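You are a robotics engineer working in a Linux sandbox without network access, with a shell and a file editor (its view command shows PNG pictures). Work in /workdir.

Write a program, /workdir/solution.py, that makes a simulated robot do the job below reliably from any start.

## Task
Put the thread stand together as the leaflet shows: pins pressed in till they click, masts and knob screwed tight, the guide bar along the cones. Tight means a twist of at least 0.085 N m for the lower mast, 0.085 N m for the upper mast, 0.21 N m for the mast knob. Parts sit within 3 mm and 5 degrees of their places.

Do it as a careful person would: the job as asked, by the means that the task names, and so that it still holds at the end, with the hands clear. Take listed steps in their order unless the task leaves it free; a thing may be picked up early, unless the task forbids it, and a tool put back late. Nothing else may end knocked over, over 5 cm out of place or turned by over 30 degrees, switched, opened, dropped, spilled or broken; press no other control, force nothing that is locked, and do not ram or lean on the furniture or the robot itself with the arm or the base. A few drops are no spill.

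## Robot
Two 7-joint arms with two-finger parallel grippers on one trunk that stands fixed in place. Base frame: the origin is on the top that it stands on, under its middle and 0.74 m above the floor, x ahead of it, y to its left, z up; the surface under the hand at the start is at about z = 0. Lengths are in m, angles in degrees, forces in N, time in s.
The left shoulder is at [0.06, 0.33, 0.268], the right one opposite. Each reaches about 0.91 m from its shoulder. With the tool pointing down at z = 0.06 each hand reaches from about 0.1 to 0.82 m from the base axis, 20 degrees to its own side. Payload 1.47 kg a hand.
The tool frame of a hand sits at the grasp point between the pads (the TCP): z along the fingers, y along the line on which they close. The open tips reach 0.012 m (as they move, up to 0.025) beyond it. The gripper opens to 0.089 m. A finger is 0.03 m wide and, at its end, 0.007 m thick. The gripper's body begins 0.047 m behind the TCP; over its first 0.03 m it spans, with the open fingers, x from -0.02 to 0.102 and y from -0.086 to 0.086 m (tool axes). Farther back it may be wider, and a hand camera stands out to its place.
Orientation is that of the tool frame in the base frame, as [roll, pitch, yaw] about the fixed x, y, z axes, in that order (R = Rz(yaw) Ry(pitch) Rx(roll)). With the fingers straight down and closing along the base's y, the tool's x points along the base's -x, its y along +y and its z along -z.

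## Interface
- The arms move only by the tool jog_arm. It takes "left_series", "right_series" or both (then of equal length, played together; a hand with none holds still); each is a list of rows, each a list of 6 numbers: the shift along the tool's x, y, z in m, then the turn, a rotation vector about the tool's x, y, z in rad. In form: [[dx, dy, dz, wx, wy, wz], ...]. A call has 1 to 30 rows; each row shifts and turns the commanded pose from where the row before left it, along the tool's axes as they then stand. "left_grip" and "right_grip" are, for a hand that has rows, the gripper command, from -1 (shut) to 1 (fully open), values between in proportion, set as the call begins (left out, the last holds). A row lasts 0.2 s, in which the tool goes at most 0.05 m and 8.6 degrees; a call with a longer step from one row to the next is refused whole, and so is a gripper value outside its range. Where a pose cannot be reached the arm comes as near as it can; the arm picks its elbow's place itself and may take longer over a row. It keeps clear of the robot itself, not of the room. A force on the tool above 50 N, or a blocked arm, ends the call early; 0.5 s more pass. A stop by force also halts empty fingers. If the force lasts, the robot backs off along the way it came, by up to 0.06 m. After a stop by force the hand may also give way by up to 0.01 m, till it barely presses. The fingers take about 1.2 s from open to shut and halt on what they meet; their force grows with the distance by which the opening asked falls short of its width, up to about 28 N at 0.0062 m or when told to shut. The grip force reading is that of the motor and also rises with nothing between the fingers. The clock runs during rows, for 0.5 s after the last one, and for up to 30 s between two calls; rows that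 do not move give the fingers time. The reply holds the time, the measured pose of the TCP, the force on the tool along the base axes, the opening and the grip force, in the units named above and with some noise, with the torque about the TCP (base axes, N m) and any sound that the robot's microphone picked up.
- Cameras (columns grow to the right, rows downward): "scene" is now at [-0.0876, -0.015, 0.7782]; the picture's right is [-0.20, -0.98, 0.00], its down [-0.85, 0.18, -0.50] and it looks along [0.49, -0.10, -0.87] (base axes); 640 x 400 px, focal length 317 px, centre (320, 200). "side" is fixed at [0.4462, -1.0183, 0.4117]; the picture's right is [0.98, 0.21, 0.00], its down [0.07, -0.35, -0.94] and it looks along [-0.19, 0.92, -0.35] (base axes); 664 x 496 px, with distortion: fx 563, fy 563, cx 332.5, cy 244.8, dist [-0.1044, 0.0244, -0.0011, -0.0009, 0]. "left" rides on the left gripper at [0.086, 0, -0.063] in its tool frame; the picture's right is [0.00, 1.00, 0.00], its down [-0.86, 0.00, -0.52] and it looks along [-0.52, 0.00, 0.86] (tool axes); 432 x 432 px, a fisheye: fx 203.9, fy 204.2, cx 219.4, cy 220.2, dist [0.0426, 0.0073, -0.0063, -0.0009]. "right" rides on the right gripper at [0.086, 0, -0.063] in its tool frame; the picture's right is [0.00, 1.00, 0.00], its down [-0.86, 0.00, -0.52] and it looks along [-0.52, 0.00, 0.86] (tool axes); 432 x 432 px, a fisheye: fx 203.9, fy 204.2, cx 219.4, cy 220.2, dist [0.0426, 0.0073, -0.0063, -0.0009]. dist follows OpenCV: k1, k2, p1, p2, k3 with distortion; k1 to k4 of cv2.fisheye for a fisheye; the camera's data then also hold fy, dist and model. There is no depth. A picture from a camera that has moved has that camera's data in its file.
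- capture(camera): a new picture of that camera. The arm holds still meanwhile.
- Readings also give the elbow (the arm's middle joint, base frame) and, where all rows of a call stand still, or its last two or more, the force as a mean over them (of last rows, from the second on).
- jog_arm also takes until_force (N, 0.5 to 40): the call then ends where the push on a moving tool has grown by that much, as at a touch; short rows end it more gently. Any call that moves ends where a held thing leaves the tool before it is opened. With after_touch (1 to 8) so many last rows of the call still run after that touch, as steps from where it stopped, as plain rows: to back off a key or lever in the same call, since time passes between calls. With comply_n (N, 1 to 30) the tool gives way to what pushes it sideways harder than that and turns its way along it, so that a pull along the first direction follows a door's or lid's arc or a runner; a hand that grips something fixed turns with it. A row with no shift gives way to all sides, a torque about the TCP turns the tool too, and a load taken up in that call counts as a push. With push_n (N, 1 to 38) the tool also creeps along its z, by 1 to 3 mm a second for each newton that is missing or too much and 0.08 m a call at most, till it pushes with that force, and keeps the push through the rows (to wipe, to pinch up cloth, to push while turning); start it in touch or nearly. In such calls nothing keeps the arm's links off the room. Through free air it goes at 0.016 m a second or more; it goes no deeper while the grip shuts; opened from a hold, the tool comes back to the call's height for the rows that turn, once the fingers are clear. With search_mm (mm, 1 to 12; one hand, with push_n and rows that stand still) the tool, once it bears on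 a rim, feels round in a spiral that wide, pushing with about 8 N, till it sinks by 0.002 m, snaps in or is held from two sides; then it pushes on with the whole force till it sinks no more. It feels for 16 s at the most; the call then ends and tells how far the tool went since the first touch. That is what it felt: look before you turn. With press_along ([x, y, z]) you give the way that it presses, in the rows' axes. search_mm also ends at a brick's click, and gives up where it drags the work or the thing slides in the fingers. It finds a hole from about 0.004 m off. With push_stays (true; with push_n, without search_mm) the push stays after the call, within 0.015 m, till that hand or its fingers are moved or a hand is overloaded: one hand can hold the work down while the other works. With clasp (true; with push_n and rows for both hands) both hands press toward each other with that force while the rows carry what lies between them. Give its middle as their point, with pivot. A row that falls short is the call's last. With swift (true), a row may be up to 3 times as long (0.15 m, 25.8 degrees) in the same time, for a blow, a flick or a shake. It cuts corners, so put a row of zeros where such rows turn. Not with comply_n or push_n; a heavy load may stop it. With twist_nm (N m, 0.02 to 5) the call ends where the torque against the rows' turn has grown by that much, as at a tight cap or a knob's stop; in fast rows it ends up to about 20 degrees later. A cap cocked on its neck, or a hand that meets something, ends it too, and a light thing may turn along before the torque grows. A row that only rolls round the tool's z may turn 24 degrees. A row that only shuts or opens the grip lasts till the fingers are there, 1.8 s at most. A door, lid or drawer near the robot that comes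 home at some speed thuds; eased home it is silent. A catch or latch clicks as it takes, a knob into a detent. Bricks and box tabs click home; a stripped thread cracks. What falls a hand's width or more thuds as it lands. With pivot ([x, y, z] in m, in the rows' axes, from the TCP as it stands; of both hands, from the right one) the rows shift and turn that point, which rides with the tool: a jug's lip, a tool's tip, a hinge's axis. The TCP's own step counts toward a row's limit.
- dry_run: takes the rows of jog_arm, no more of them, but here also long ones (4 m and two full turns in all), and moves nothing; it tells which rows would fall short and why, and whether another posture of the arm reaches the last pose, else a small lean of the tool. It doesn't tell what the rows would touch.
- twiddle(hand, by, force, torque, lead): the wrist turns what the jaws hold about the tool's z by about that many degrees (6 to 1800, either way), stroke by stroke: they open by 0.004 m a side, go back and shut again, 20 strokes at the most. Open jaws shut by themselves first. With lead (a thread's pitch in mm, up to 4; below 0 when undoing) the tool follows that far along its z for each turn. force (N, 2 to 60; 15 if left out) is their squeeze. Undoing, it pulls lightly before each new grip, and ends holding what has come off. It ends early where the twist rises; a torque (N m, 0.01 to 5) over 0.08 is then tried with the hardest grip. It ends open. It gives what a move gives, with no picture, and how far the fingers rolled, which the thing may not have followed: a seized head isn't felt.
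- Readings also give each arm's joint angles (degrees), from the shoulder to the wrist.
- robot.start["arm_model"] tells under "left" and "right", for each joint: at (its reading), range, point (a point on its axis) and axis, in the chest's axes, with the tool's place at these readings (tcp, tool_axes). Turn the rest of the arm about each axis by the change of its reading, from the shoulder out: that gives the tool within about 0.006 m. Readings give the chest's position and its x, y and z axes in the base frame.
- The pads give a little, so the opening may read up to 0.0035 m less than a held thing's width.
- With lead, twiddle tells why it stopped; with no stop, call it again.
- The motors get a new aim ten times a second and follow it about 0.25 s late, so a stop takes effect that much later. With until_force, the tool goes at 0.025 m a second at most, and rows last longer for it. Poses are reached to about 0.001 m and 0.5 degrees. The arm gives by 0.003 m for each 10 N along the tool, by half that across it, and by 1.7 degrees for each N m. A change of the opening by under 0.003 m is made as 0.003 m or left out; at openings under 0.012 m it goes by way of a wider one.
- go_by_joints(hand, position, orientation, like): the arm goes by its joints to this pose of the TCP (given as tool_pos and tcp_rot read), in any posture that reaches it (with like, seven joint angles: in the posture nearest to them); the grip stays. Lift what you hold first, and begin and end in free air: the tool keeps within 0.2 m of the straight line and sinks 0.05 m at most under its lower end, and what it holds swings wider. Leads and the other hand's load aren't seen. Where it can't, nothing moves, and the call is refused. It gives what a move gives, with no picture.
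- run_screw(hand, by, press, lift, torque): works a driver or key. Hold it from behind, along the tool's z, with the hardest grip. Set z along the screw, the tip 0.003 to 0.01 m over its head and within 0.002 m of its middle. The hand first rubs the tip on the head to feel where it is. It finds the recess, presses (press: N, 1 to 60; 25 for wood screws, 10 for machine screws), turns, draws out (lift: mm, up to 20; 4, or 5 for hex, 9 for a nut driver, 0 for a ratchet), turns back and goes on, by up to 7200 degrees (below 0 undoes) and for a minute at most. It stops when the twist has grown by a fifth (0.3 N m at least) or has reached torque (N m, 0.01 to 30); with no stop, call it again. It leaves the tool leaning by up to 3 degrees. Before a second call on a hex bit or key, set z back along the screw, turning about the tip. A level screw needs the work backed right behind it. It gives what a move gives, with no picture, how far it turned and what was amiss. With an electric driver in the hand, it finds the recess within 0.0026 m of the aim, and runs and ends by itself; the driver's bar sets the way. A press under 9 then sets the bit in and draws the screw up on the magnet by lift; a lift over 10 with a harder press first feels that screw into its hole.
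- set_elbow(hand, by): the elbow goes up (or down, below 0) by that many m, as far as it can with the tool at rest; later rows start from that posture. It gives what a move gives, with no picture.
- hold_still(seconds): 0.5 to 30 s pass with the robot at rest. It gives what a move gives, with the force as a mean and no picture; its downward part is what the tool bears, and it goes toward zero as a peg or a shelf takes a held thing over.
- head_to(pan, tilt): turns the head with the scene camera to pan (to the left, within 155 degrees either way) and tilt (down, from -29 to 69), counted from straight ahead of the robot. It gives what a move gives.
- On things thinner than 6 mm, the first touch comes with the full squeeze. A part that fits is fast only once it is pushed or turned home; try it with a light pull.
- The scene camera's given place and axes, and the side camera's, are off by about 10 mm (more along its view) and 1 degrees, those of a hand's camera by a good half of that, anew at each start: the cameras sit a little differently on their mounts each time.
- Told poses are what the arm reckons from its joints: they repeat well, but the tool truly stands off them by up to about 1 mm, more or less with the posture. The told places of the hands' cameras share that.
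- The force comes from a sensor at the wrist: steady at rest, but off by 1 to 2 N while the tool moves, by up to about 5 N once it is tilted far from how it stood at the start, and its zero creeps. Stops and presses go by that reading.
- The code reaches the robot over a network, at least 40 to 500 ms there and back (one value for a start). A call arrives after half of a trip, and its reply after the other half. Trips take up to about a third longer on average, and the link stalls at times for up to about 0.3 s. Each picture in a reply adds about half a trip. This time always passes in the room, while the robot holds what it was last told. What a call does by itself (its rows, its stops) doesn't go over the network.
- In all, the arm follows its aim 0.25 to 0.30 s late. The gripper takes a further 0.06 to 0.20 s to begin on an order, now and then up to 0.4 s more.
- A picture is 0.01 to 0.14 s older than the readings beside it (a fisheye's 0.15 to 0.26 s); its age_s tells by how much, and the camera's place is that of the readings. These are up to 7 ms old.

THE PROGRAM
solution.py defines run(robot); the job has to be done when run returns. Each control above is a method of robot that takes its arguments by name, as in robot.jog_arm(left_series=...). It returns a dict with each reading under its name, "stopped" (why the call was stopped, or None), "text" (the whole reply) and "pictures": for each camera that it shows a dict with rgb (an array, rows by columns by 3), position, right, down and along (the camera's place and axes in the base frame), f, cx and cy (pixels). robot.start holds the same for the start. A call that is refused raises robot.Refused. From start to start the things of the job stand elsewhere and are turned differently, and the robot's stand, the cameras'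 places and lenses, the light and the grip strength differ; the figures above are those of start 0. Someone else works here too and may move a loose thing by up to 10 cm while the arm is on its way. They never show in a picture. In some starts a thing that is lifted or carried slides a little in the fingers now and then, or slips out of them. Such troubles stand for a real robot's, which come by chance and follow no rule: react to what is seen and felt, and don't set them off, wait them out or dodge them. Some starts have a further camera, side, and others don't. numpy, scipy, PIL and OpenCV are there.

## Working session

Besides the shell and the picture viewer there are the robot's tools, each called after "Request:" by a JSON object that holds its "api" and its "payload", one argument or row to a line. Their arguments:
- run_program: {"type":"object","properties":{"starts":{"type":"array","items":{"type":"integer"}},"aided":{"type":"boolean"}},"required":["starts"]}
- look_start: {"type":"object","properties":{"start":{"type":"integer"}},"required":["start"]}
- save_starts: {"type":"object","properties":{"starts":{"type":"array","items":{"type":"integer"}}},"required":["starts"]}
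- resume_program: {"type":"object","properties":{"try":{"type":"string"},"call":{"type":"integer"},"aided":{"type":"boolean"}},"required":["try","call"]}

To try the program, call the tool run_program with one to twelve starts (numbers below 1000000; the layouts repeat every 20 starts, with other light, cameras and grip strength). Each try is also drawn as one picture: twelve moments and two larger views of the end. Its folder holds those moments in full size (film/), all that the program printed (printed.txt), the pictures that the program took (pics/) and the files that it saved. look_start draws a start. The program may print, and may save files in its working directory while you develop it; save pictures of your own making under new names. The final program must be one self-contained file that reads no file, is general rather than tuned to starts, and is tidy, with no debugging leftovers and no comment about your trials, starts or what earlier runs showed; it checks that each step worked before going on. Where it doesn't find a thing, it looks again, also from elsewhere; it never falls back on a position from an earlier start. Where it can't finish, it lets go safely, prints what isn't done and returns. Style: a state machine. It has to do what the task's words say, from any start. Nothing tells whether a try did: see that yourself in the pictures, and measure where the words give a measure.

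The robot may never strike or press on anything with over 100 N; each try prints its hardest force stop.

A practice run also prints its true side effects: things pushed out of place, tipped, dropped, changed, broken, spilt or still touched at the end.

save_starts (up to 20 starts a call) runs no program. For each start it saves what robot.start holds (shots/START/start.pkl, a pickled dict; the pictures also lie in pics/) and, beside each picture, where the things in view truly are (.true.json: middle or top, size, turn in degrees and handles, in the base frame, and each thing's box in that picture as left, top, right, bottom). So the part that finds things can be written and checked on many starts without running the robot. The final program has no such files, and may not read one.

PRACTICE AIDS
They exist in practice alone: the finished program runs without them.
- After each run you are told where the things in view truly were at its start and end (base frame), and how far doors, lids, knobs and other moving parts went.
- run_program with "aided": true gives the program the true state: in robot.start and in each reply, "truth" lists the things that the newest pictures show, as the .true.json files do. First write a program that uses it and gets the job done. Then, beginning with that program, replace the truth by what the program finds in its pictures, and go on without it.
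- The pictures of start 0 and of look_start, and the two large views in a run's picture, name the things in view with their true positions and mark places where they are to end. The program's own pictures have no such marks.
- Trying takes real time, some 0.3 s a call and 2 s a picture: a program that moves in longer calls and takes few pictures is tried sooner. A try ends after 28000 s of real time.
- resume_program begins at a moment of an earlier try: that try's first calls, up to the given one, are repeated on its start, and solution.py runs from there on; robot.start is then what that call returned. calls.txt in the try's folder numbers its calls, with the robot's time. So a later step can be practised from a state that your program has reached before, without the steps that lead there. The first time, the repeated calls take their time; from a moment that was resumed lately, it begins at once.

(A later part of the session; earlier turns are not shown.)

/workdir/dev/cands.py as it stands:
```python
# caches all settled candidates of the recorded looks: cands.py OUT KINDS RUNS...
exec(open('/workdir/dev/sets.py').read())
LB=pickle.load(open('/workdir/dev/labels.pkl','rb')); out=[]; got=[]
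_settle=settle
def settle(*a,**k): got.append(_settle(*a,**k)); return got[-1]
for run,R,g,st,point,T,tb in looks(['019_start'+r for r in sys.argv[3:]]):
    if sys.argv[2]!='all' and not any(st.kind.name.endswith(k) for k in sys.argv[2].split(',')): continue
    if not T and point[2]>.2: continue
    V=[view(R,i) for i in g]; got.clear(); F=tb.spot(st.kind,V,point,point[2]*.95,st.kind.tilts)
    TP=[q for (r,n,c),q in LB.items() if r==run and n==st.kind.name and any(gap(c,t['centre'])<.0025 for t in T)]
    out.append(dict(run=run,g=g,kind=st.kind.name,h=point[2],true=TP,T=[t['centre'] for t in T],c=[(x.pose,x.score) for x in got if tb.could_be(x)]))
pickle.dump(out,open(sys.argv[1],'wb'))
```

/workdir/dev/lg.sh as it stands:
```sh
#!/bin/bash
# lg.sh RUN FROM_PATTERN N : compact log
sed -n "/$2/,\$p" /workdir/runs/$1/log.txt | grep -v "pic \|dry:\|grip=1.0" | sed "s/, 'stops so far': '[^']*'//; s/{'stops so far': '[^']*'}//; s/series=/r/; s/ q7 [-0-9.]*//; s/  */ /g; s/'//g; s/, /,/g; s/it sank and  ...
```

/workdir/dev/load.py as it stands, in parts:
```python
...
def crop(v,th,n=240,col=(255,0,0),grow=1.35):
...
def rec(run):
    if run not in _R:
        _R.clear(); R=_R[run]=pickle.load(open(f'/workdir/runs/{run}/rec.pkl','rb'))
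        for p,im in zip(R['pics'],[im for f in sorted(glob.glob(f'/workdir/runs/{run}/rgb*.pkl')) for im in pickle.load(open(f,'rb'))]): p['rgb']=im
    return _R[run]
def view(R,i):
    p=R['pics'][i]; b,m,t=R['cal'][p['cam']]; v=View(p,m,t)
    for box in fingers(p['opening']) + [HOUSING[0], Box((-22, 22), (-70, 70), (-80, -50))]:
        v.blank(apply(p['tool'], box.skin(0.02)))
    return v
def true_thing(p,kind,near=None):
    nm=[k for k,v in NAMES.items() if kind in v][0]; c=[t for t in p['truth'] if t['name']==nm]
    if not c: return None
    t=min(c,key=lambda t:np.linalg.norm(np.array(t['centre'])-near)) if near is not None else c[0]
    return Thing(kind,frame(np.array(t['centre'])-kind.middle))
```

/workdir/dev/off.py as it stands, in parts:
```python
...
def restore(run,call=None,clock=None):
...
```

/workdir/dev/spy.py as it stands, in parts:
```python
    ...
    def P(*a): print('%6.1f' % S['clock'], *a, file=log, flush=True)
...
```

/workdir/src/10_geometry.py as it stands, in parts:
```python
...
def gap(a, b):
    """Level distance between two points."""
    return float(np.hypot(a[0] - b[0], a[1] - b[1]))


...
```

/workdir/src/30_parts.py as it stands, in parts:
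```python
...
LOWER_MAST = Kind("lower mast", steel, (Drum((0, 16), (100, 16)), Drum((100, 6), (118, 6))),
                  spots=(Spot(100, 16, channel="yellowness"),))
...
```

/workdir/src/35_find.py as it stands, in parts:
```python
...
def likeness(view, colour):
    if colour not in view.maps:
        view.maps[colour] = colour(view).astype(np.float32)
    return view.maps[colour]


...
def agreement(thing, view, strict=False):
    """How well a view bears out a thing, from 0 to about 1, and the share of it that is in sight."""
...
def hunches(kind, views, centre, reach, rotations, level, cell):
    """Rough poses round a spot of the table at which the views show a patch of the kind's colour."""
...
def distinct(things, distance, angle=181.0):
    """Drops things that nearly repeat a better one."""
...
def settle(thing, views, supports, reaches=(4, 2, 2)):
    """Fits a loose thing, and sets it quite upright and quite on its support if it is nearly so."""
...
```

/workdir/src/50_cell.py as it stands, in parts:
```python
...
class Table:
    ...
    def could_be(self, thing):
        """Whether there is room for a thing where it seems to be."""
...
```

Request:
{"api": "run_program", "payload": {
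  "starts": [56,41,47,52,46,42,44,51],
  "aided": true
}}

```text
start 56: the program ran to its end; ended at 1428 s after 457 calls; force stops 0; side effects: none; picture: runs/031_start56/film.png
truly, at the start (base frame, m): thread stand base middle [0.259, 0.134, 0.017], turned -103.0 degrees; cone holder middle [0.18, 0.467, 0.018], turned 179.0 degrees; quilting thread cone middle [0.34, -0.162, 0.058], turned -168.0 degrees; cone holder middle [0.284, 0.405, 0.026], turned -103.0 degrees; quilting thread cone middle [0.299, -0.291, 0.058], turned -71.0 degrees; cone holder middle [0.256, 0.334, 0.026], turned -103.0 degrees; quilting thread cone middle [0.35, -0.069, 0.058], turned 6.0 degrees; stand pincushion middle [0.344, 0.374, 0.027], turned -147.0 degrees; guide bar middle [0.144, -0.138, 0.022], turned -103.0 degrees; cone pin middle [0.425, 0.44, 0.053], turned -103.0 degrees; cone pin middle [0.41, 0.377, 0.053], turned -103.0 degrees; cone pin middle [0.396, 0.313, 0.053], turned -103.0 degrees; lower mast middle [0.231, -0.07, 0.067], turned -103.0 degrees; upper mast middle [0.193, -0.236, 0.06], turned -103.0 degrees; mast knob middle [0.204, -0.188, 0.019], turned -163.0 degrees; thread stand leaflet middle [0.552, 0.064, 0.133], turned -105.0 degrees
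truly, at the end (base frame, m): thread stand base middle [0.259, 0.134, 0.017], turned -103.0 degrees; cone holder middle [0.206, 0.058, 0.041], turned 64.0 degrees; quilting thread cone middle [0.242, 0.225, 0.077], turned -137.0 degrees; cone holder middle [0.243, 0.225, 0.041], turned -157.0 degrees; quilting thread cone middle [0.223, 0.142, 0.076], turned -10.0 degrees; cone holder middle [0.225, 0.141, 0.041], turned -147.0 degrees; quilting thread cone middle [0.206, 0.057, 0.076], turned 38.0 degrees; stand pincushion middle [0.28, 0.045, 0.039], turned 155.0 degrees; guide bar middle [0.303, 0.124, 0.209], turned -103.0 degrees; cone pin middle [0.206, 0.059, 0.051], turned -174.0 degrees; cone pin middle [0.243, 0.224, 0.051], turned -146.0 degrees; cone pin middle [0.225, 0.141, 0.051], turned -144.0 degrees; lower mast middle [0.303, 0.124, 0.079], turned -79.0 degrees; upper mast middle [0.303, 0.124, 0.172], turned -121.0 degrees; mast knob middle [0.303, 0.124, 0.224], turned -171.0 degrees; pin board middle [0.342, 0.392, 0.011], turned -103.0 degrees
The thread stand is together.
sim 1428 real 4078 cpu 151 rss 409 red cone/carry: DROP; guide bar/check: part is not in its place

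start 41: the program ran to its end; ended at 1434 s after 548 calls; force stops 0; side effects: none; picture: runs/031_start41/film.png
truly, at the start (base frame, m): thread stand base middle [0.237, -0.134, 0.017], turned -98.0 degrees; cone holder middle [0.274, 0.211, 0.026], turned -139.0 degrees; quilting thread cone middle [0.432, -0.487, 0.022], turned -112.0 degrees; cone holder middle [0.238, 0.138, 0.026], turned -98.0 degrees; quilting thread cone middle [0.268, -0.516, 0.058], turned -122.0 degrees; cone holder middle [0.216, 0.065, 0.026], turned -98.0 degrees; quilting thread cone middle [0.403, -0.358, 0.043], turned 131.0 degrees; stand pincushion middle [0.411, 0.009, 0.023], turned 100.0 degrees; guide bar middle [0.147, -0.415, 0.022], turned -98.0 degrees; cone pin middle [0.376, 0.185, 0.053], turned -98.0 degrees; cone pin middle [0.367, 0.121, 0.053], turned -98.0 degrees; cone pin middle [0.359, 0.057, 0.053], turned -98.0 degrees; lower mast middle [0.227, -0.34, 0.067], turned -98.0 degrees; upper mast middle [0.205, -0.508, 0.06], turned -98.0 degrees; mast knob middle [0.214, -0.424, 0.019], turned -98.0 degrees; thread stand leaflet middle [0.545, -0.175, 0.133], turned -97.0 degrees
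truly, at the end (base frame, m): thread stand base middle [0.237, -0.134, 0.017], turned -98.0 degrees; cone holder middle [0.202, -0.13, 0.041], turned -177.0 degrees; quilting thread cone middle [0.212, -0.045, 0.076], turned 159.0 degrees; cone holder middle [0.192, -0.214, 0.041], turned -88.0 degrees; quilting thread cone middle [0.202, -0.131, 0.076], turned -27.0 degrees; cone holder middle [0.213, -0.045, 0.041], turned -100.0 degrees; quilting thread cone middle [0.194, -0.213, 0.076], turned -87.0 degrees; stand pincushion middle [0.267, -0.221, 0.039], turned 93.0 degrees; guide bar middle [0.282, -0.139, 0.209], turned 82.0 degrees; cone pin middle [0.192, -0.214, 0.051], turned -149.0 degrees; cone pin middle [0.214, -0.045, 0.051], turned -133.0 degrees; cone pin middle [0.203, -0.13, 0.051], turned -81.0 degrees; lower mast middle [0.282, -0.14, 0.079], turned -57.0 degrees; upper mast middle [0.282, -0.14, 0.172], turned -2.0 degrees; mast knob middle [0.282, -0.14, 0.224], turned -42.0 degrees; cone board middle [0.234, -0.426, 0.011], turned -98.0 degrees
The thread stand is together.
sim 1434 real 4337 cpu 111 rss 400 right pin/fasten: the pin did not click; right pin/fasten: the pin did not click

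start 47: the program ran to its end; ended at 1095 s after 379 calls; force stops 0; side effects: none; picture: runs/031_start47/film.png
truly, at the start (base frame, m): thread stand base middle [0.271, -0.134, 0.017], turned -91.0 degrees; cone holder middle [0.123, 0.245, 0.018], turned -77.0 degrees; quilting thread cone middle [0.463, -0.429, 0.05], turned 124.0 degrees; cone holder middle [0.323, 0.212, 0.026], turned -176.0 degrees; quilting thread cone middle [0.396, -0.521, 0.058], turned 148.0 degrees; cone holder middle [0.246, 0.045, 0.026], turned 1.0 degrees; quilting thread cone middle [0.452, -0.246, 0.022], turned 176.0 degrees; stand pincushion middle [0.312, 0.039, 0.027], turned -82.0 degrees; guide bar middle [0.213, -0.423, 0.022], turned -91.0 degrees; cone pin middle [0.372, 0.199, 0.053], turned -91.0 degrees; cone pin middle [0.371, 0.134, 0.053], turned -91.0 degrees; cone pin middle [0.37, 0.069, 0.053], turned -91.0 degrees; lower mast middle [0.284, -0.339, 0.067], turned -91.0 degrees; upper mast middle [0.281, -0.509, 0.06], turned -91.0 degrees; mast knob middle [0.258, -0.453, 0.019], turned -77.0 degrees; pin board middle [0.301, 0.135, 0.011], turned -91.0 degrees
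truly, at the end (base frame, m): thread stand base middle [0.271, -0.134, 0.017], turned -91.0 degrees; cone holder middle [0.235, -0.219, 0.041], turned -8.0 degrees; quilting thread cone middle [0.236, -0.05, 0.076], turned -163.0 degrees; cone holder middle [0.236, -0.134, 0.041], turned 137.0 degrees; quilting thread cone middle [0.235, -0.135, 0.077], turned -139.0 degrees; cone holder middle [0.237, -0.049, 0.041], turned 2.0 degrees; quilting thread cone middle [0.235, -0.219, 0.076], turned 139.0 degrees; stand pincushion middle [0.309, -0.216, 0.039], turned -114.0 degrees; guide bar middle [0.317, -0.134, 0.209], turned 90.0 degrees; cone pin middle [0.234, -0.219, 0.051], turned -137.0 degrees; cone pin middle [0.236, -0.134, 0.051], turned -93.0 degrees; cone pin middle [0.237, -0.049, 0.051], turned -122.0 degrees; lower mast middle [0.316, -0.135, 0.079], turned -47.0 degrees; upper mast middle [0.316, -0.135, 0.172], turned -19.0 degrees; mast knob middle [0.316, -0.135, 0.224], turned -30.0 degrees; cone board middle [0.301, -0.425, 0.011], turned -91.0 degrees
The thread stand is together.
sim 1095 real 3294 cpu 104 rss 380 right holder/pick: part is not where it was

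start 52: the program ran to its end; ended at 1200 s after 429 calls; force stops 0; side effects: none; picture: runs/031_start52/film.png
truly, at the start (base frame, m): thread stand base middle [0.285, -0.159, 0.017], turned -93.0 degrees; cone holder middle [0.11, 0.233, 0.018], turned -75.0 degrees; quilting thread cone middle [0.463, -0.46, 0.05], turned 109.0 degrees; cone holder middle [0.334, 0.186, 0.026], turned 170.0 degrees; quilting thread cone middle [0.371, -0.654, 0.022], turned 7.0 degrees; cone holder middle [0.307, 0.014, 0.026], turned 172.0 degrees; quilting thread cone middle [0.416, -0.369, 0.058], turned 177.0 degrees; stand pincushion middle [0.444, 0.014, 0.023], turned -48.0 degrees; guide bar middle [0.217, -0.445, 0.022], turned -93.0 degrees; cone pin middle [0.397, 0.171, 0.053], turned -93.0 degrees; cone pin middle [0.394, 0.106, 0.053], turned -93.0 degrees; cone pin middle [0.391, 0.041, 0.053], turned -93.0 degrees; lower mast middle [0.291, -0.364, 0.067], turned -93.0 degrees; upper mast middle [0.282, -0.534, 0.06], turned -93.0 degrees; mast knob middle [0.277, -0.609, 0.011], turned 118.0 degrees; pin board middle [0.324, 0.11, 0.011], turned -93.0 degrees
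truly, at the end (base frame, m): thread stand base middle [0.285, -0.159, 0.017], turned -93.0 degrees; cone holder middle [0.245, -0.242, 0.041], turned 12.0 degrees; quilting thread cone middle [0.253, -0.073, 0.076], turned 178.0 degrees; cone holder middle [0.251, -0.157, 0.041], turned 152.0 degrees; quilting thread cone middle [0.251, -0.157, 0.076], turned -158.0 degrees; cone holder middle [0.254, -0.072, 0.041], turned 168.0 degrees; quilting thread cone middle [0.245, -0.243, 0.076], turned -146.0 degrees; stand pincushion middle [0.321, -0.243, 0.039], turned -39.0 degrees; guide bar middle [0.33, -0.161, 0.209], turned 88.0 degrees; cone pin middle [0.246, -0.242, 0.051], turned -143.0 degrees; cone pin middle [0.25, -0.157, 0.051], turned -99.0 degrees; cone pin middle [0.255, -0.072, 0.051], turned -113.0 degrees; lower mast middle [0.33, -0.161, 0.079], turned -50.0 degrees; upper mast middle [0.33, -0.161, 0.172], turned -24.0 degrees; mast knob middle [0.33, -0.161, 0.224], turned -176.0 degrees; cone board middle [0.305, -0.45, 0.011], turned -93.0 degrees
The thread stand is together.
sim 1200 real 3478 cpu 143 rss 368 pincushion/pick: part is not where it was; lower mast/pick: part is not where it was

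start 46: the program ran to its end; ended at 1240 s after 371 calls; force stops 0; side effects: none; picture: runs/031_start46/film.png
truly, at the start (base frame, m): thread stand base middle [0.26, -0.154, 0.017], turned -92.0 degrees; cone holder middle [0.109, 0.195, 0.018], turned 55.0 degrees; quilting thread cone middle [0.387, -0.427, 0.058], turned -6.0 degrees; cone holder middle [0.417, 0.087, 0.023], turned 9.0 degrees; quilting thread cone middle [0.434, -0.637, 0.022], turned 36.0 degrees; cone holder middle [0.219, 0.042, 0.026], turned -92.0 degrees; quilting thread cone middle [0.4, -0.348, 0.058], turned 115.0 degrees; stand pincushion middle [0.308, 0.034, 0.027], turned -133.0 degrees; guide bar middle [0.199, -0.443, 0.022], turned -92.0 degrees; cone pin middle [0.365, 0.178, 0.053], turned -92.0 degrees; cone pin middle [0.363, 0.113, 0.053], turned -92.0 degrees; cone pin middle [0.361, 0.048, 0.053], turned -92.0 degrees; lower mast middle [0.272, -0.36, 0.067], turned -92.0 degrees; upper mast middle [0.267, -0.529, 0.06], turned -92.0 degrees; mast knob middle [0.241, -0.609, 0.011], turned 11.0 degrees; thread stand leaflet middle [0.572, -0.144, 0.133], turned -90.0 degrees
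truly, at the end (base frame, m): thread stand base middle [0.26, -0.154, 0.017], turned -92.0 degrees; cone holder middle [0.223, -0.238, 0.041], turned 129.0 degrees; quilting thread cone middle [0.228, -0.068, 0.076], turned 66.0 degrees; cone holder middle [0.228, -0.068, 0.041], turned -21.0 degrees; quilting thread cone middle [0.226, -0.153, 0.076], turned 69.0 degrees; cone holder middle [0.226, -0.153, 0.041], turned -108.0 degrees; quilting thread cone middle [0.222, -0.237, 0.076], turned 147.0 degrees; stand pincushion middle [0.298, -0.238, 0.039], turned -161.0 degrees; guide bar middle [0.306, -0.155, 0.209], turned 88.0 degrees; cone pin middle [0.223, -0.238, 0.051], turned -139.0 degrees; cone pin middle [0.226, -0.153, 0.051], turned -94.0 degrees; cone pin middle [0.228, -0.068, 0.051], turned -121.0 degrees; lower mast middle [0.305, -0.155, 0.079], turned -46.0 degrees; upper mast middle [0.305, -0.155, 0.172], turned -19.0 degrees; mast knob middle [0.305, -0.155, 0.224], turned 80.0 degrees; cone board middle [0.287, -0.445, 0.011], turned -92.0 degrees
The thread stand is together.
sim 1240 real 3650 cpu 91 rss 355 pincushion/pick: g is in the fingers' way

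start 42: the program ran to its end; ended at 1093 s after 360 calls; force stops 0; side effects: none; picture: runs/031_start42/film.png
truly, at the start (base frame, m): thread stand base middle [0.314, -0.101, 0.017], turned -83.0 degrees; cone holder middle [0.103, 0.239, 0.018], turned 77.0 degrees; quilting thread cone middle [0.494, -0.362, 0.058], turned 35.0 degrees; cone holder middle [0.254, 0.177, 0.026], turned -82.0 degrees; quilting thread cone middle [0.494, -0.492, 0.058], turned -40.0 degrees; cone holder middle [0.253, 0.101, 0.026], turned -82.0 degrees; quilting thread cone middle [0.492, -0.157, 0.022], turned -8.0 degrees; stand pincushion middle [0.346, 0.09, 0.027], turned -20.0 degrees; guide bar middle [0.296, -0.395, 0.022], turned -83.0 degrees; cone pin middle [0.373, 0.26, 0.053], turned -82.0 degrees; cone pin middle [0.382, 0.195, 0.053], turned -82.0 degrees; cone pin middle [0.392, 0.131, 0.053], turned -82.0 degrees; lower mast middle [0.356, -0.302, 0.067], turned -83.0 degrees; upper mast middle [0.376, -0.471, 0.06], turned -83.0 degrees; mast knob middle [0.379, -0.514, 0.019], turned -83.0 degrees; pin board middle [0.313, 0.185, 0.011], turned -82.0 degrees
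truly, at the end (base frame, m): thread stand base middle [0.314, -0.101, 0.017], turned -83.0 degrees; cone holder middle [0.29, -0.189, 0.041], turned 175.0 degrees; quilting thread cone middle [0.268, -0.021, 0.076], turned 99.0 degrees; cone holder middle [0.269, -0.021, 0.041], turned -102.0 degrees; quilting thread cone middle [0.278, -0.106, 0.076], turned 25.0 degrees; cone holder middle [0.279, -0.105, 0.041], turned -105.0 degrees; quilting thread cone middle [0.29, -0.19, 0.076], turned -31.0 degrees; stand pincushion middle [0.364, -0.177, 0.039], turned -45.0 degrees; guide bar middle [0.359, -0.094, 0.209], turned 97.0 degrees; cone pin middle [0.289, -0.189, 0.051], turned -135.0 degrees; cone pin middle [0.279, -0.105, 0.051], turned -120.0 degrees; cone pin middle [0.269, -0.02, 0.051], turned -107.0 degrees; lower mast middle [0.358, -0.095, 0.079], turned -48.0 degrees; upper mast middle [0.358, -0.095, 0.172], turned -27.0 degrees; mast knob middle [0.358, -0.095, 0.224], turned -26.0 degrees; cone board middle [0.384, -0.384, 0.011], turned -83.0 degrees
The thread stand is together.
sim 1093 real 3256 cpu 86 rss 350

start 44: the program ran to its end; ended at 733 s after 358 calls; force stops 0; side effects: none; picture: runs/031_start44/film.png
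truly, at the start (base frame, m): thread stand base middle [0.257, -0.081, 0.017], turned -86.0 degrees; cone holder middle [0.197, 0.315, 0.022], turned 12.0 degrees; quilting thread cone middle [0.507, -0.361, 0.022], turned -100.0 degrees; cone holder middle [0.222, 0.189, 0.026], turned -80.0 degrees; quilting thread cone middle [0.368, -0.473, 0.058], turned -48.0 degrees; cone holder middle [0.224, 0.113, 0.026], turned -80.0 degrees; quilting thread cone middle [0.341, -0.37, 0.058], turned -45.0 degrees; stand pincushion middle [0.286, 0.181, 0.027], turned 91.0 degrees; guide bar middle [0.223, -0.374, 0.022], turned -86.0 degrees; cone pin middle [0.338, 0.276, 0.053], turned -80.0 degrees; cone pin middle [0.35, 0.212, 0.053], turned -80.0 degrees; cone pin middle [0.362, 0.148, 0.053], turned -80.0 degrees; lower mast middle [0.287, -0.284, 0.067], turned -86.0 degrees; upper mast middle [0.298, -0.454, 0.06], turned -86.0 degrees; mast knob middle [0.301, -0.514, 0.014], turned -148.0 degrees; thread stand leaflet middle [0.538, -0.03, 0.133], turned -87.0 degrees
truly, at the end (base frame, m): thread stand base middle [0.257, -0.081, 0.017], turned -86.0 degrees; cone holder middle [0.227, -0.168, 0.041], turned -3.0 degrees; quilting thread cone middle [0.507, -0.361, 0.022], turned -100.0 degrees; cone holder middle [0.218, 0.001, 0.041], turned -103.0 degrees; quilting thread cone middle [0.368, -0.473, 0.058], turned -48.0 degrees; cone holder middle [0.222, -0.084, 0.041], turned -91.0 degrees; quilting thread cone middle [0.341, -0.37, 0.058], turned -45.0 degrees; stand pincushion middle [0.302, -0.161, 0.039], turned 68.0 degrees; guide bar middle [0.223, -0.374, 0.022], turned -86.0 degrees; cone pin middle [0.228, -0.168, 0.051], turned -137.0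 degrees; cone pin middle [0.222, -0.083, 0.051], turned -124.0 degrees; cone pin middle [0.217, 0.001, 0.051], turned -109.0 degrees; lower mast middle [0.287, -0.284, 0.067], turned -86.0 degrees; upper mast middle [0.298, -0.454, 0.06], turned -86.0 degrees; mast knob middle [0.301, -0.514, 0.014], turned -148.0 degrees; cone board middle [0.311, -0.368, 0.011], turned -86.0 degrees
truly, parts that move: pizza box inner wall turns from 90 (shut) to 0 (open) degrees: 0 at the start, 0 to 0 on the way, 0 at the end
Not done: lower mast, red cone, yellow cone, blue cone, upper mast, guide bar, knob (no lower mast is to be seen)
sim 733 real 1795 cpu 203 rss 357 lower mast/pick: part is not where it was

start 51: the program ran to its end; ended at 1079 s after 347 calls; force stops 0; side effects: none; picture: runs/031_start51/film.png
truly, at the start (base frame, m): thread stand base middle [0.279, -0.027, 0.017], turned -82.0 degrees; cone holder middle [0.214, 0.397, 0.018], turned 39.0 degrees; quilting thread cone middle [0.466, -0.279, 0.058], turned -165.0 degrees; cone holder middle [0.282, 0.188, 0.026], turned 47.0 degrees; quilting thread cone middle [0.486, -0.393, 0.058], turned -51.0 degrees; cone holder middle [0.205, 0.159, 0.026], turned -82.0 degrees; quilting thread cone middle [0.466, -0.112, 0.022], turned 8.0 degrees; stand pincushion middle [0.254, 0.322, 0.027], turned -166.0 degrees; guide bar middle [0.269, -0.322, 0.022], turned -82.0 degrees; cone pin middle [0.325, 0.318, 0.053], turned -82.0 degrees; cone pin middle [0.335, 0.253, 0.053], turned -82.0 degrees; cone pin middle [0.344, 0.189, 0.053], turned -82.0 degrees; lower mast middle [0.326, -0.228, 0.067], turned -82.0 degrees; upper mast middle [0.35, -0.396, 0.06], turned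 -82.0 degrees; mast knob middle [0.336, -0.312, 0.019], turned -82.0 degrees; thread stand leaflet middle [0.576, 0.003, 0.133], turned -80.0 degrees
truly, at the end (base frame, m): thread stand base middle [0.28, -0.027, 0.017], turned -82.0 degrees; cone holder middle [0.258, -0.117, 0.041], turned -27.0 degrees; quilting thread cone middle [0.233, 0.052, 0.076], turned -114.0 degrees; cone holder middle [0.232, 0.051, 0.041], turned 25.0 degrees; quilting thread cone middle [0.245, -0.032, 0.076], turned 23.0 degrees; cone holder middle [0.246, -0.032, 0.041], turned -101.0 degrees; quilting thread cone middle [0.257, -0.117, 0.077], turned -15.0 degrees; stand pincushion middle [0.331, -0.103, 0.039], turned 158.0 degrees; guide bar middle [0.324, -0.02, 0.209], turned -81.0 degrees; cone pin middle [0.258, -0.116, 0.051], turned -148.0 degrees; cone pin middle [0.245, -0.032, 0.051], turned -132.0 degrees; cone pin middle [0.233, 0.052, 0.051], turned -116.0 degrees; lower mast middle [0.324, -0.021, 0.079], turned -77.0 degrees; upper mast middle [0.324, -0.021, 0.172], turned -27.0 degrees; mast knob middle [0.324, -0.021, 0.224], turned -67.0 degrees; cone board middle [0.356, -0.31, 0.011], turned -82.0 degrees
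The thread stand is together.
sim 1079 real 3246 cpu 88 rss 347
```

```bash
cd /workdir; dev/lg.sh 031_start44 "PLAN lower mast" 14 170; grep -A16 " base \[" runs/031_start44/log.txt | head -18 | cut -c8-120
```

```text
 341.2 PLAN lower mast call 178
 347.6 plan right lean 0 slant 0 roll -11->-13 w 16.0 cost 0.00 cpu 0.5
 347.6 PICK lower mast call 181
 352.4 jog r r13 grip=-0.24 -> [287.4,-284.2,180.4] F [0.6,-0.4,0.1] w 0.0339 
 352.4 fit: lower mast 0.33 at [284.7,-285.0,67.0] tilt 0 ERR [-2.3,-1.0,-0.0] truetilt 0 moved [-3.0,-0.5,0.0] 
 352.4 SETBACK the part is not where it was
 352.4 RECOVER lower mast call 183
 353.6 jog r r1 grip=-0.24 -> [287.5,-284.2,180.5] F [0.3,-0.2,0.0] w 0.0339 
 355.2 FIND lower mast call 185
 490.4 fit: lower mast 0.11 at [303.4,-79.3,86.8] tilt 0 ERR [16.4,204.7,19.8] truetilt 0 moved [1.0,-0.1,3.8] 
 552.1 fit: lower mast 0.10 at [302.0,-80.3,84.6] tilt 1 ERR [15.0,203.7,17.6] truetilt 0 moved [-0.4,-1.0,1.6] 
 619.8 GBJ [19.7,-59.8,-42.5,128.3,-36.4,100.9,41.9] -> [-54.8,-35.0,-0.2,131.4,-0.1,83.6,0.1]
  base [257.5, -81.7] 93.08 boards [(0.79, [279.6, -39.3]), (0.77, [-289.6, -37.2])]
   holder 0.96 at [198.2, 315.2, 22.9] tilt 11 ERR [1.2, 0.2, 0.9] truetilt 12
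   holder 0.92 at [222.3, 189.6, 25.8] tilt 0 ERR [0.3, 0.6, -0.2] truetilt 0
   holder 0.83 at [223.2, 113.8, 25.8] tilt 0 ERR [-0.8, 0.8, -0.2] truetilt 0
   pincushion 0.80 at [285.7, 180.9, 27.0] tilt 0 ERR [-0.3, -0.1, -0.0] truetilt 0
   pin 0.69 at [361.6, 146.7, 52.5] tilt 0 ERR [-0.4, -1.3, -0.5] truetilt 0
   pin 0.61 at [350.6, 211.0, 52.5] tilt 0 ERR [0.6, -1.0, -0.5] truetilt 0
   pin 0.59 at [340.0, 275.5, 52.5] tilt 0 ERR [2.0, -0.5, -0.5] truetilt 0
   red cone 0.69 at [505.7, -363.1, 24.1] tilt 96 ERR [-1.3, -2.1, 2.1] truetilt 95
   yellow cone 0.77 at [366.4, -474.9, 57.5] tilt 0 ERR [-1.6, -1.9, -0.5] truetilt 0
   blue cone 0.66 at [340.6, -370.9, 57.5] tilt 0 ERR [-0.4, -0.9, -0.5] truetilt 0
   guide bar 0.88 at [221.2, -373.8, 22.0] tilt 0 ERR [-1.8, 0.2, 0.0] truetilt 0
   upper mast 0.68 at [297.0, -454.1, 59.5] tilt 0 ERR [-1.0, -0.1, -0.5] truetilt 0
   knob 0.43 at [299.4, -513.8, 15.3] tilt 85 ERR [-1.6, 0.2, 1.3] truetilt 83
   lower mast 0.60 at [287.6, -284.5, 67.0] tilt 0 ERR [0.6, -0.5, -0.0] truetilt 0
NEXT  call 64
PLAN left pin call 64
```

View /workdir/runs/031_start44/film.png

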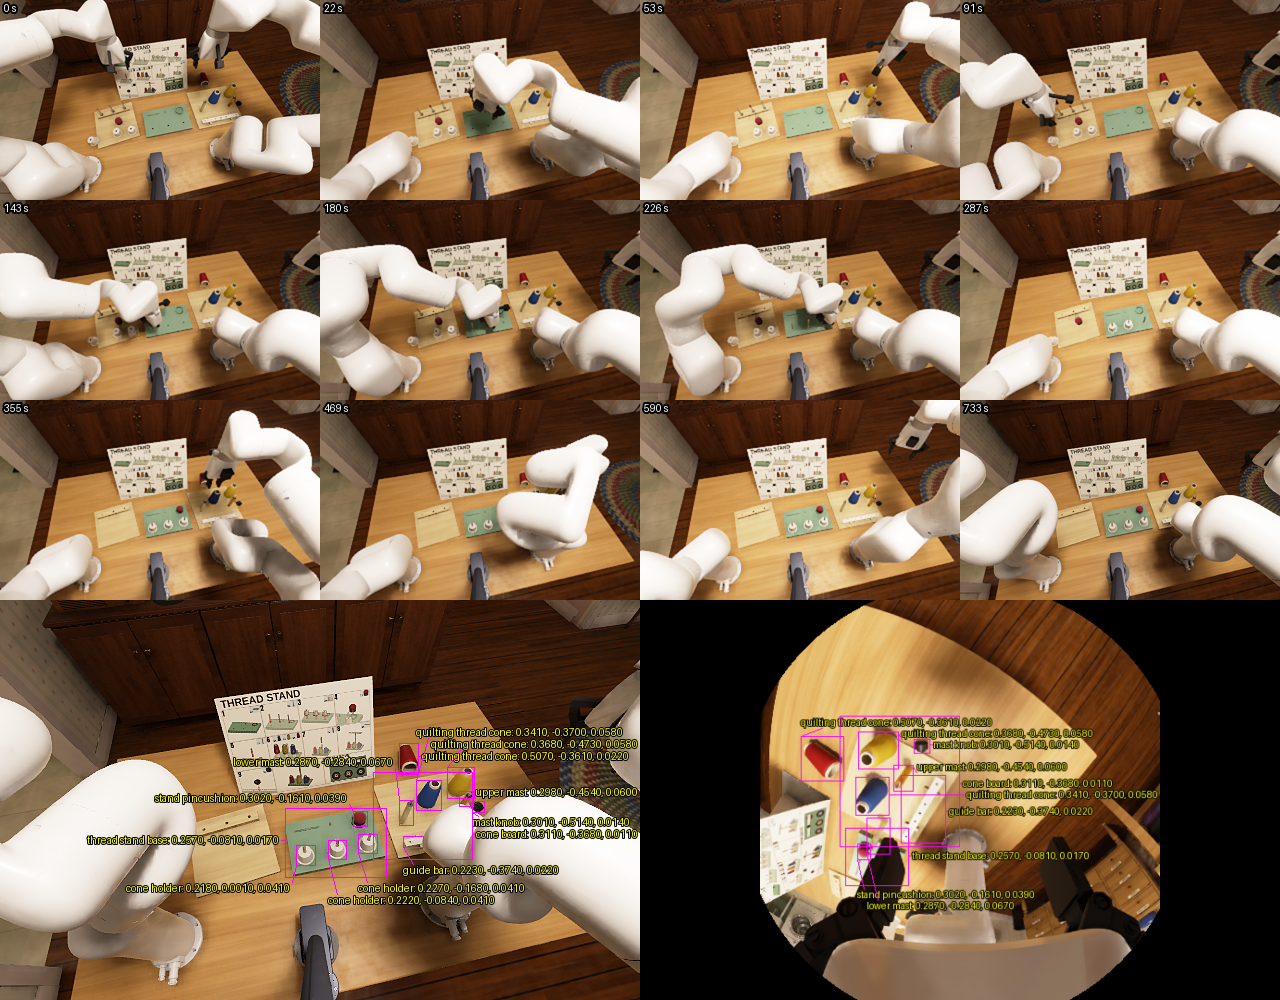

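```bash
cd /workdir && sed -n 135,232p src/35_find.py | grep -v '^$'; sed -n 1,58p src/30_parts.py | grep -A3 "def steel\|def grey"; sed -n 1,36p src/20_view.py| grep -v '^$'; cat > /tmp/m44.py <<'E'
exec(open('/workdir/dev/off.py').read())
run='031_start44'; job,_=restore(run,clock=355.3); R=rec(run); T=job.table
idx=[i for i,p in enumerate(R['pics']) if p['clock']>350][:4]; V=[view(R,i) for i in idx]
t=true_thing(R['pics'][idx[0]],LOWER_MAST)
print(idx,R['cal']['right'][2],[(np.round(agreement(t,v),2),round(agreement(t,v,True)[0],2)) for v in V])
s=settle(t,V[1:],T.supports,(4,2,2)); print(s.score,s.centre-t.centre,T.could_be(s),[(x.kind.name,x.centre) for x in T.loose if x.kind is LOWER_MAST])
ims=[crop(v,t,200) for v in V]
for v in V:
    w=copy(v); w.raw=np.dstack([likeness(v,steel)*255]*3); ims.append(crop(w,t,200))
from PIL import Image
Image.fromarray(np.vstack([np.hstack(ims[:4]),np.hstack(ims[4:])])).save('/tmp/a.png')
E
python /tmp/m44.py
```

```text
            total, weight = 0.0, 1.0
            for view, image in zip(views, images):
                pixels = view.project(grid + Z * z * 0.01)
                share = sample(view.clear, pixels) / np.sum((grid - view.eye) ** 2, axis=-1)
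                total, weight = total + share * sample(image, pixels), weight + share
            layers[z] = (total / weight).astype(np.float32)
        return cv2.warpAffine(layers[z], np.c_[np.eye(2), -offset[:2] / cell], grid.shape[1::-1])
    body = np.vstack([solid.corners for solid in (kind.solids if kind.trim_colour else kind.body)])
    for rotation in rotations:
        pose = frame(-rotation @ kind.middle, rotation)
        pose[2, 3] += level - Thing(kind, pose).bottom
        corners = apply(pose, body)
        points, tangents = rim(corners, 10 * Z, kind.size / 60)
        outward = np.cross(Z, tangents)
        core = np.linspace(body.min(axis=0), body.max(axis=0), 12)[1:-1] * (Z if kind.round else X + Z)
        inner = np.vstack([points[::2] - 0.004 * outward[::2], apply(pose, core)])
        votes = np.mean([layer(p) for p in inner], axis=0) - np.mean([layer(p) for p in points + 0.007 * outward], axis=0)
        peaks = (votes == cv2.dilate(votes, np.ones((7, 7)))) & (votes > 0.08)
        found += [Thing(kind, shifted(pose, p), float(vote)) for p, vote in zip(grid[peaks], votes[peaks])]
    return sorted(found, key=lambda thing: -thing.score)
def distinct(things, distance, angle=181.0):
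    """Drops things that nearly repeat a better one."""
    kept = []
    for thing in sorted(things, key=lambda t: -t.score):
        if not any(gap(thing.centre, other.centre) < distance
                   and between(thing.pose[:3, 2], other.pose[:3, 2]) < angle for other in kept):
            kept.append(thing)
    return kept
def settle(thing, views, supports, reaches=(4, 2, 2)):
    """Fits a loose thing, and sets it quite upright and quite on its support if it is nearly so."""
    kind = thing.kind
    if kind.round:
        give = 1.0 if kind.thin and thing.tilt < 30 else 12.0
        thing = refine(thing, views, [0.006, 0.006, 0.005, give, give, 10.0], reaches=reaches)
    else:
        thing = refine(thing, views, [0.008, 0.006, 0.005, 0.0, 2.0, 10.0], thing.pose[:3, :3], reaches)
    rotation, upright = thing.pose[:3, :3], thing.tilt < (1.5 if kind is BAR else 5.0 if kind.size > 0.03 else 9.0)
    if upright:
        rotation = swing(rotation[:, 2], Z) @ rotation
    pose = frame(thing.centre, rotation) @ frame(-kind.middle)
    lifts = [sunk(apply(pose, kind.skin), supports)] + [kind.perch - pose[2, 3]] * (upright and kind.perch > 0)
    lift = min(lifts, key=abs)
    if abs(lift) < 0.004 or upright and -0.0065 < lift < 0.012:
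        spin = 0.0 if upright and kind.round else 3.0
        thing = refine(Thing(kind, shifted(pose, lift * Z)), views, [0.003, 0.003, 0, 0, 0, spin], reaches=(2, 2))
    odd = min(abs(thing.tilt - tilt) for tilt in kind.tilts) > 20
    doubt = 0.02 * (thing.tilt > 25) + 0.06 * odd + ramp(lift, 0.004, 0.05) + 0.08 * ramp(-lift, 0.004, 0.01)
    thing.score = verdict(thing, views, strict=True) - doubt
    return thing
def lengthwise(thing, views):
    """The best pose of a long thing when it is slid along itself or turned end for end."""
    kind = thing.kind
    along, flips = (Z, (0, 180)) if kind.round else (X, (0,))
    guesses = [Thing(kind, thing.pose @ frame(kind.middle + along * slide, turn(X, flip)) @ frame(-kind.middle))
               for slide, flip in itertools.product(np.linspace(-0.4, 0.4, 25) * kind.size, flips)]
    return max(guesses, key=lambda guess: verdict(guess, views, strict=True))
def search(kind, views, centre, reach, level, tilts, free):
    """Rough poses of things of a kind round a spot, the likeliest first; `free` tells where one could be."""
    for tilt in tilts:
        yaws = range(0, 360 if kind.round else 180, 6 if kind.thin or kind is BAR else 15)
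        rotations = [turn(Z, yaw) @ turn(X, tilt) for yaw in ([0] if kind.round and tilt % 180 == 0 else yaws)]
        rough = hunches(kind, views, centre, reach, rotations, level, 0.002 if kind.thin and not tilt else 0.004)
        yield from distinct(list(filter(free, rough[:400])), 0.012 if kind.thin else 0.02, 40)[:16 if kind.thin else 9]
def spot_flat(kind, views, centre, reach, rotations):
    """The likeliest place of a big thing on the table, or None."""
    rough = distinct(hunches(kind, views, centre, reach, rotations, kind.corners[:, 2].min(), kind.size / 32), 0.02)
    fitted = [refine(thing, views, [0.015, 0.015, 0, 0, 0, 4], reaches=(12, 8, 5, 3)) for thing in rough[:8]]
    return max((thing for thing in fitted if thing.score > 0.5), key=lambda thing: thing.score, default=None)
def turns(pose, most, tilt=0):
    """Rotations that differ from a pose's by up to `most` about the vertical."""
    return [pose[:3, :3] @ turn(Z, yaw) @ turn(X, tilt) for yaw in range(-most, most + 1, 5)]
def in_fingers(expected, tool, view):
    """A held thing as the hand camera shows it, for it may have slid or, if it is long, swung."""
    ways = (tool[:3, 2], -Z)[:1 + (between(tool[:3, 2], -Z) > 5)]
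    poses = [shifted(expected.pose, way * length) for way in ways for length in np.arange(-0.004, 0.04, 0.002)]
    if not expected.kind.round:
        poses += [turned_about(tool @ frame(0.018 * Z), Y, angle) @ expected.pose for angle in range(-30, 31)]
    slipped = max((Thing(expected.kind, pose) for pose in poses),
                  key=lambda thing: verdict(thing, [view]) - 3 * np.linalg.norm(thing.centre - expected.centre))
    kept, slipped = (refine(thing, [view], [0.0015, 0.0003, 0.003, 0.2, 1.5, 0.2], tool[:3, :3], (3, 2, 2))
                     for thing in (expected, slipped))
    return max(kept, slipped, key=lambda thing: thing.score + verdict(thing, [view], strict=True) + 0.15 * (thing is kept))
def steel(view):
    """Steel that stands mirrors the table, only duller or greyer."""
    duller = view.usual(view.light, 61, 40.0) - view.light
    greyer = view.usual(view.yellowness, 61, 200.0) - view.yellowness
--
def grey(view):
    """Steel that lies mirrors the ceiling."""
    return (ramp(view.yellowness - 0.8 * view.warmth, 0.2, 0.1) * ramp(view.yellowness, -0.2, -0.1)
            * ramp(view.warmth, 0.35, 0.2))
# ---------------------------------------------------------------- pictures
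class View:
    """A picture and the camera that took it, corrected by `mount` and `tint`."""
    def __init__(self, picture, mount=np.eye(4), tint=1.0):
        axes = np.column_stack([picture[key] for key in ("right", "down", "along")])
        self.told = frame(picture["position"], Rotation.from_matrix(axes).as_matrix())
        self.focal = np.array([picture["f"], picture.get("fy", picture["f"])])
        self.middle = np.array([picture["cx"], picture["cy"]])
        self.fisheye = picture["dist"] if picture.get("model") == "fisheye" else None
        self.raw = picture["rgb"]
        self.clear = np.zeros(self.raw.shape[:2], np.float32)
        self.clear[3:-3, 3:-3] = 1.0
        if self.fisheye is not None:
            rows, columns = np.indices(self.clear.shape)
            self.clear *= np.hypot(columns - self.middle[0], rows - self.middle[1]) < 1.13 * self.focal[0]
        self.correct(mount, tint)
    def correct(self, mount, tint):
        self.pose = self.told @ mount
        self.eye = self.pose[:3, 3]
        rgb = cv2.GaussianBlur((self.raw * tint).astype(np.float32), (0, 0), 0.7)
        red, green, blue = np.log(rgb + 6.0).transpose(2, 0, 1)
        self.warmth, self.yellowness, self.light = red - green, green - blue, (red + green) / 2
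        self.colours = rgb @ np.array([[1, 0, 0.2], [-1, 1, 0.2], [0, -1, 0.1]], np.float32)
        self.maps = {}
    def bend(self, angle):
        return angle * np.polyval([*self.fisheye[::-1], 1.0], angle ** 2)
    def project(self, points, pose=None):
        p = apply(inverse(self.pose if pose is None else pose), points)
        if self.fisheye is None:
            return self.middle + self.focal * p[..., :2] / np.maximum(p[..., 2:], 1e-6)
        off = np.linalg.norm(p[..., :2], axis=-1, keepdims=True) + 1e-12
[37, 38, 39, 40] [0.99 1.   1.06] [(array([0.38, 1.  ]), 0.29), (array([0.45, 1.  ]), 0.38), (array([0.42, 1.  ]), 0.33), (array([0.53, 1.  ]), 0.42)]
0.4094054061795029 [ 0. -0.  0.] True []
```

View /tmp/a.png

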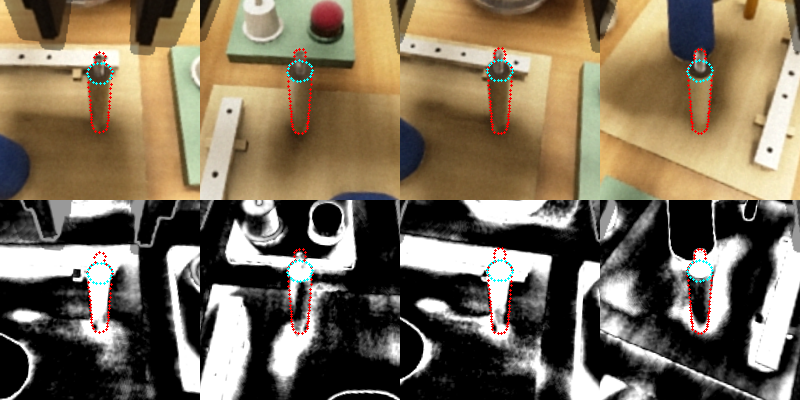

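```bash
cd /workdir && cat > /tmp/m44b.py <<'E'
exec(open('/workdir/dev/off.py').read())
run='031_start44'; job,_=restore(run,clock=355.3); R=rec(run); T=job.table
idx=[i for i,p in enumerate(R['pics']) if p['clock']>353]
t=true_thing(R['pics'][idx[0]],LOWER_MAST)
for k in range(0,15,3):
    V=[view(R,i) for i in idx[k:k+3]]; P=R['pics'][idx[k]]['tool'][:3,3]
    h=distinct(list(filter(T.could_be,hunches(LOWER_MAST,V,P,P[2]*.95,[np.eye(3)],.004,.002)[:400])),.012,40)
    r=[(i,round(x.score,2),round(1000*gap(x.centre,t.centre))) for i,x in enumerate(h) if gap(x.centre,t.centre)<.012]
    print(idx[k:k+3],P,'true strict %.2f'%settle(t,V,T.supports).score,len(h),r,[round(settle(h[i],V,T.supports).score,2) for i,_,_ in r],round(h[15].score,2))
E
python /tmp/m44b.py; cat dev/cands.sh; ls dev
```

```text
[38, 39, 40] [ 0.29 -0.28  0.16] true strict 0.41 116 [] [] 0.32
[41, 42, 43] [ 0.26 -0.34  0.26] true strict 0.67 145 [(0, 0.65, 1)] [np.float64(0.67)] 0.36
[44, 45, 46] [ 0.29 -0.29  0.16] true strict 0.42 117 [(33, 0.25, 10)] [np.float64(0.12)] 0.32
[47, 48, 49] [-0.03 -0.58  0.17] true strict 0.00 59 [] [] 0.22
[50, 51, 52] [ 0.42 -0.32  0.26] true strict 0.48 166 [] [] 0.35
#!/bin/bash
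cd /workdir; export OMP_NUM_THREADS=1 OPENBLAS_NUM_THREADS=1
python3 dev/cands.py /tmp/c1.pkl $1 22 27 29 31 & python3 dev/cands.py /tmp/c2.pkl $1 34 38 24 28; wait; python3 dev/rep.py /tmp/c1.pkl /tmp/c2.pkl
arm0.py
build.sh
cal.pkl
cam.py
cands.py
cands.sh
cfg.py
cfg_bar.py
cfg_bar2.py
cfg_drop.py
cfg_plain.py
e1.py
e2.py
exp_collect.py
exp_twist.py
feats.py
held_collect.py
held_eval.py
k1.py
k2.py
k3.py
label.py
labels.pkl
lg.sh
lib0.py
load.py
mont.py
off.py
pins.py
plans.py
rep.py
sets.py
spy.py
stats.py
sub.py
surv.py
```

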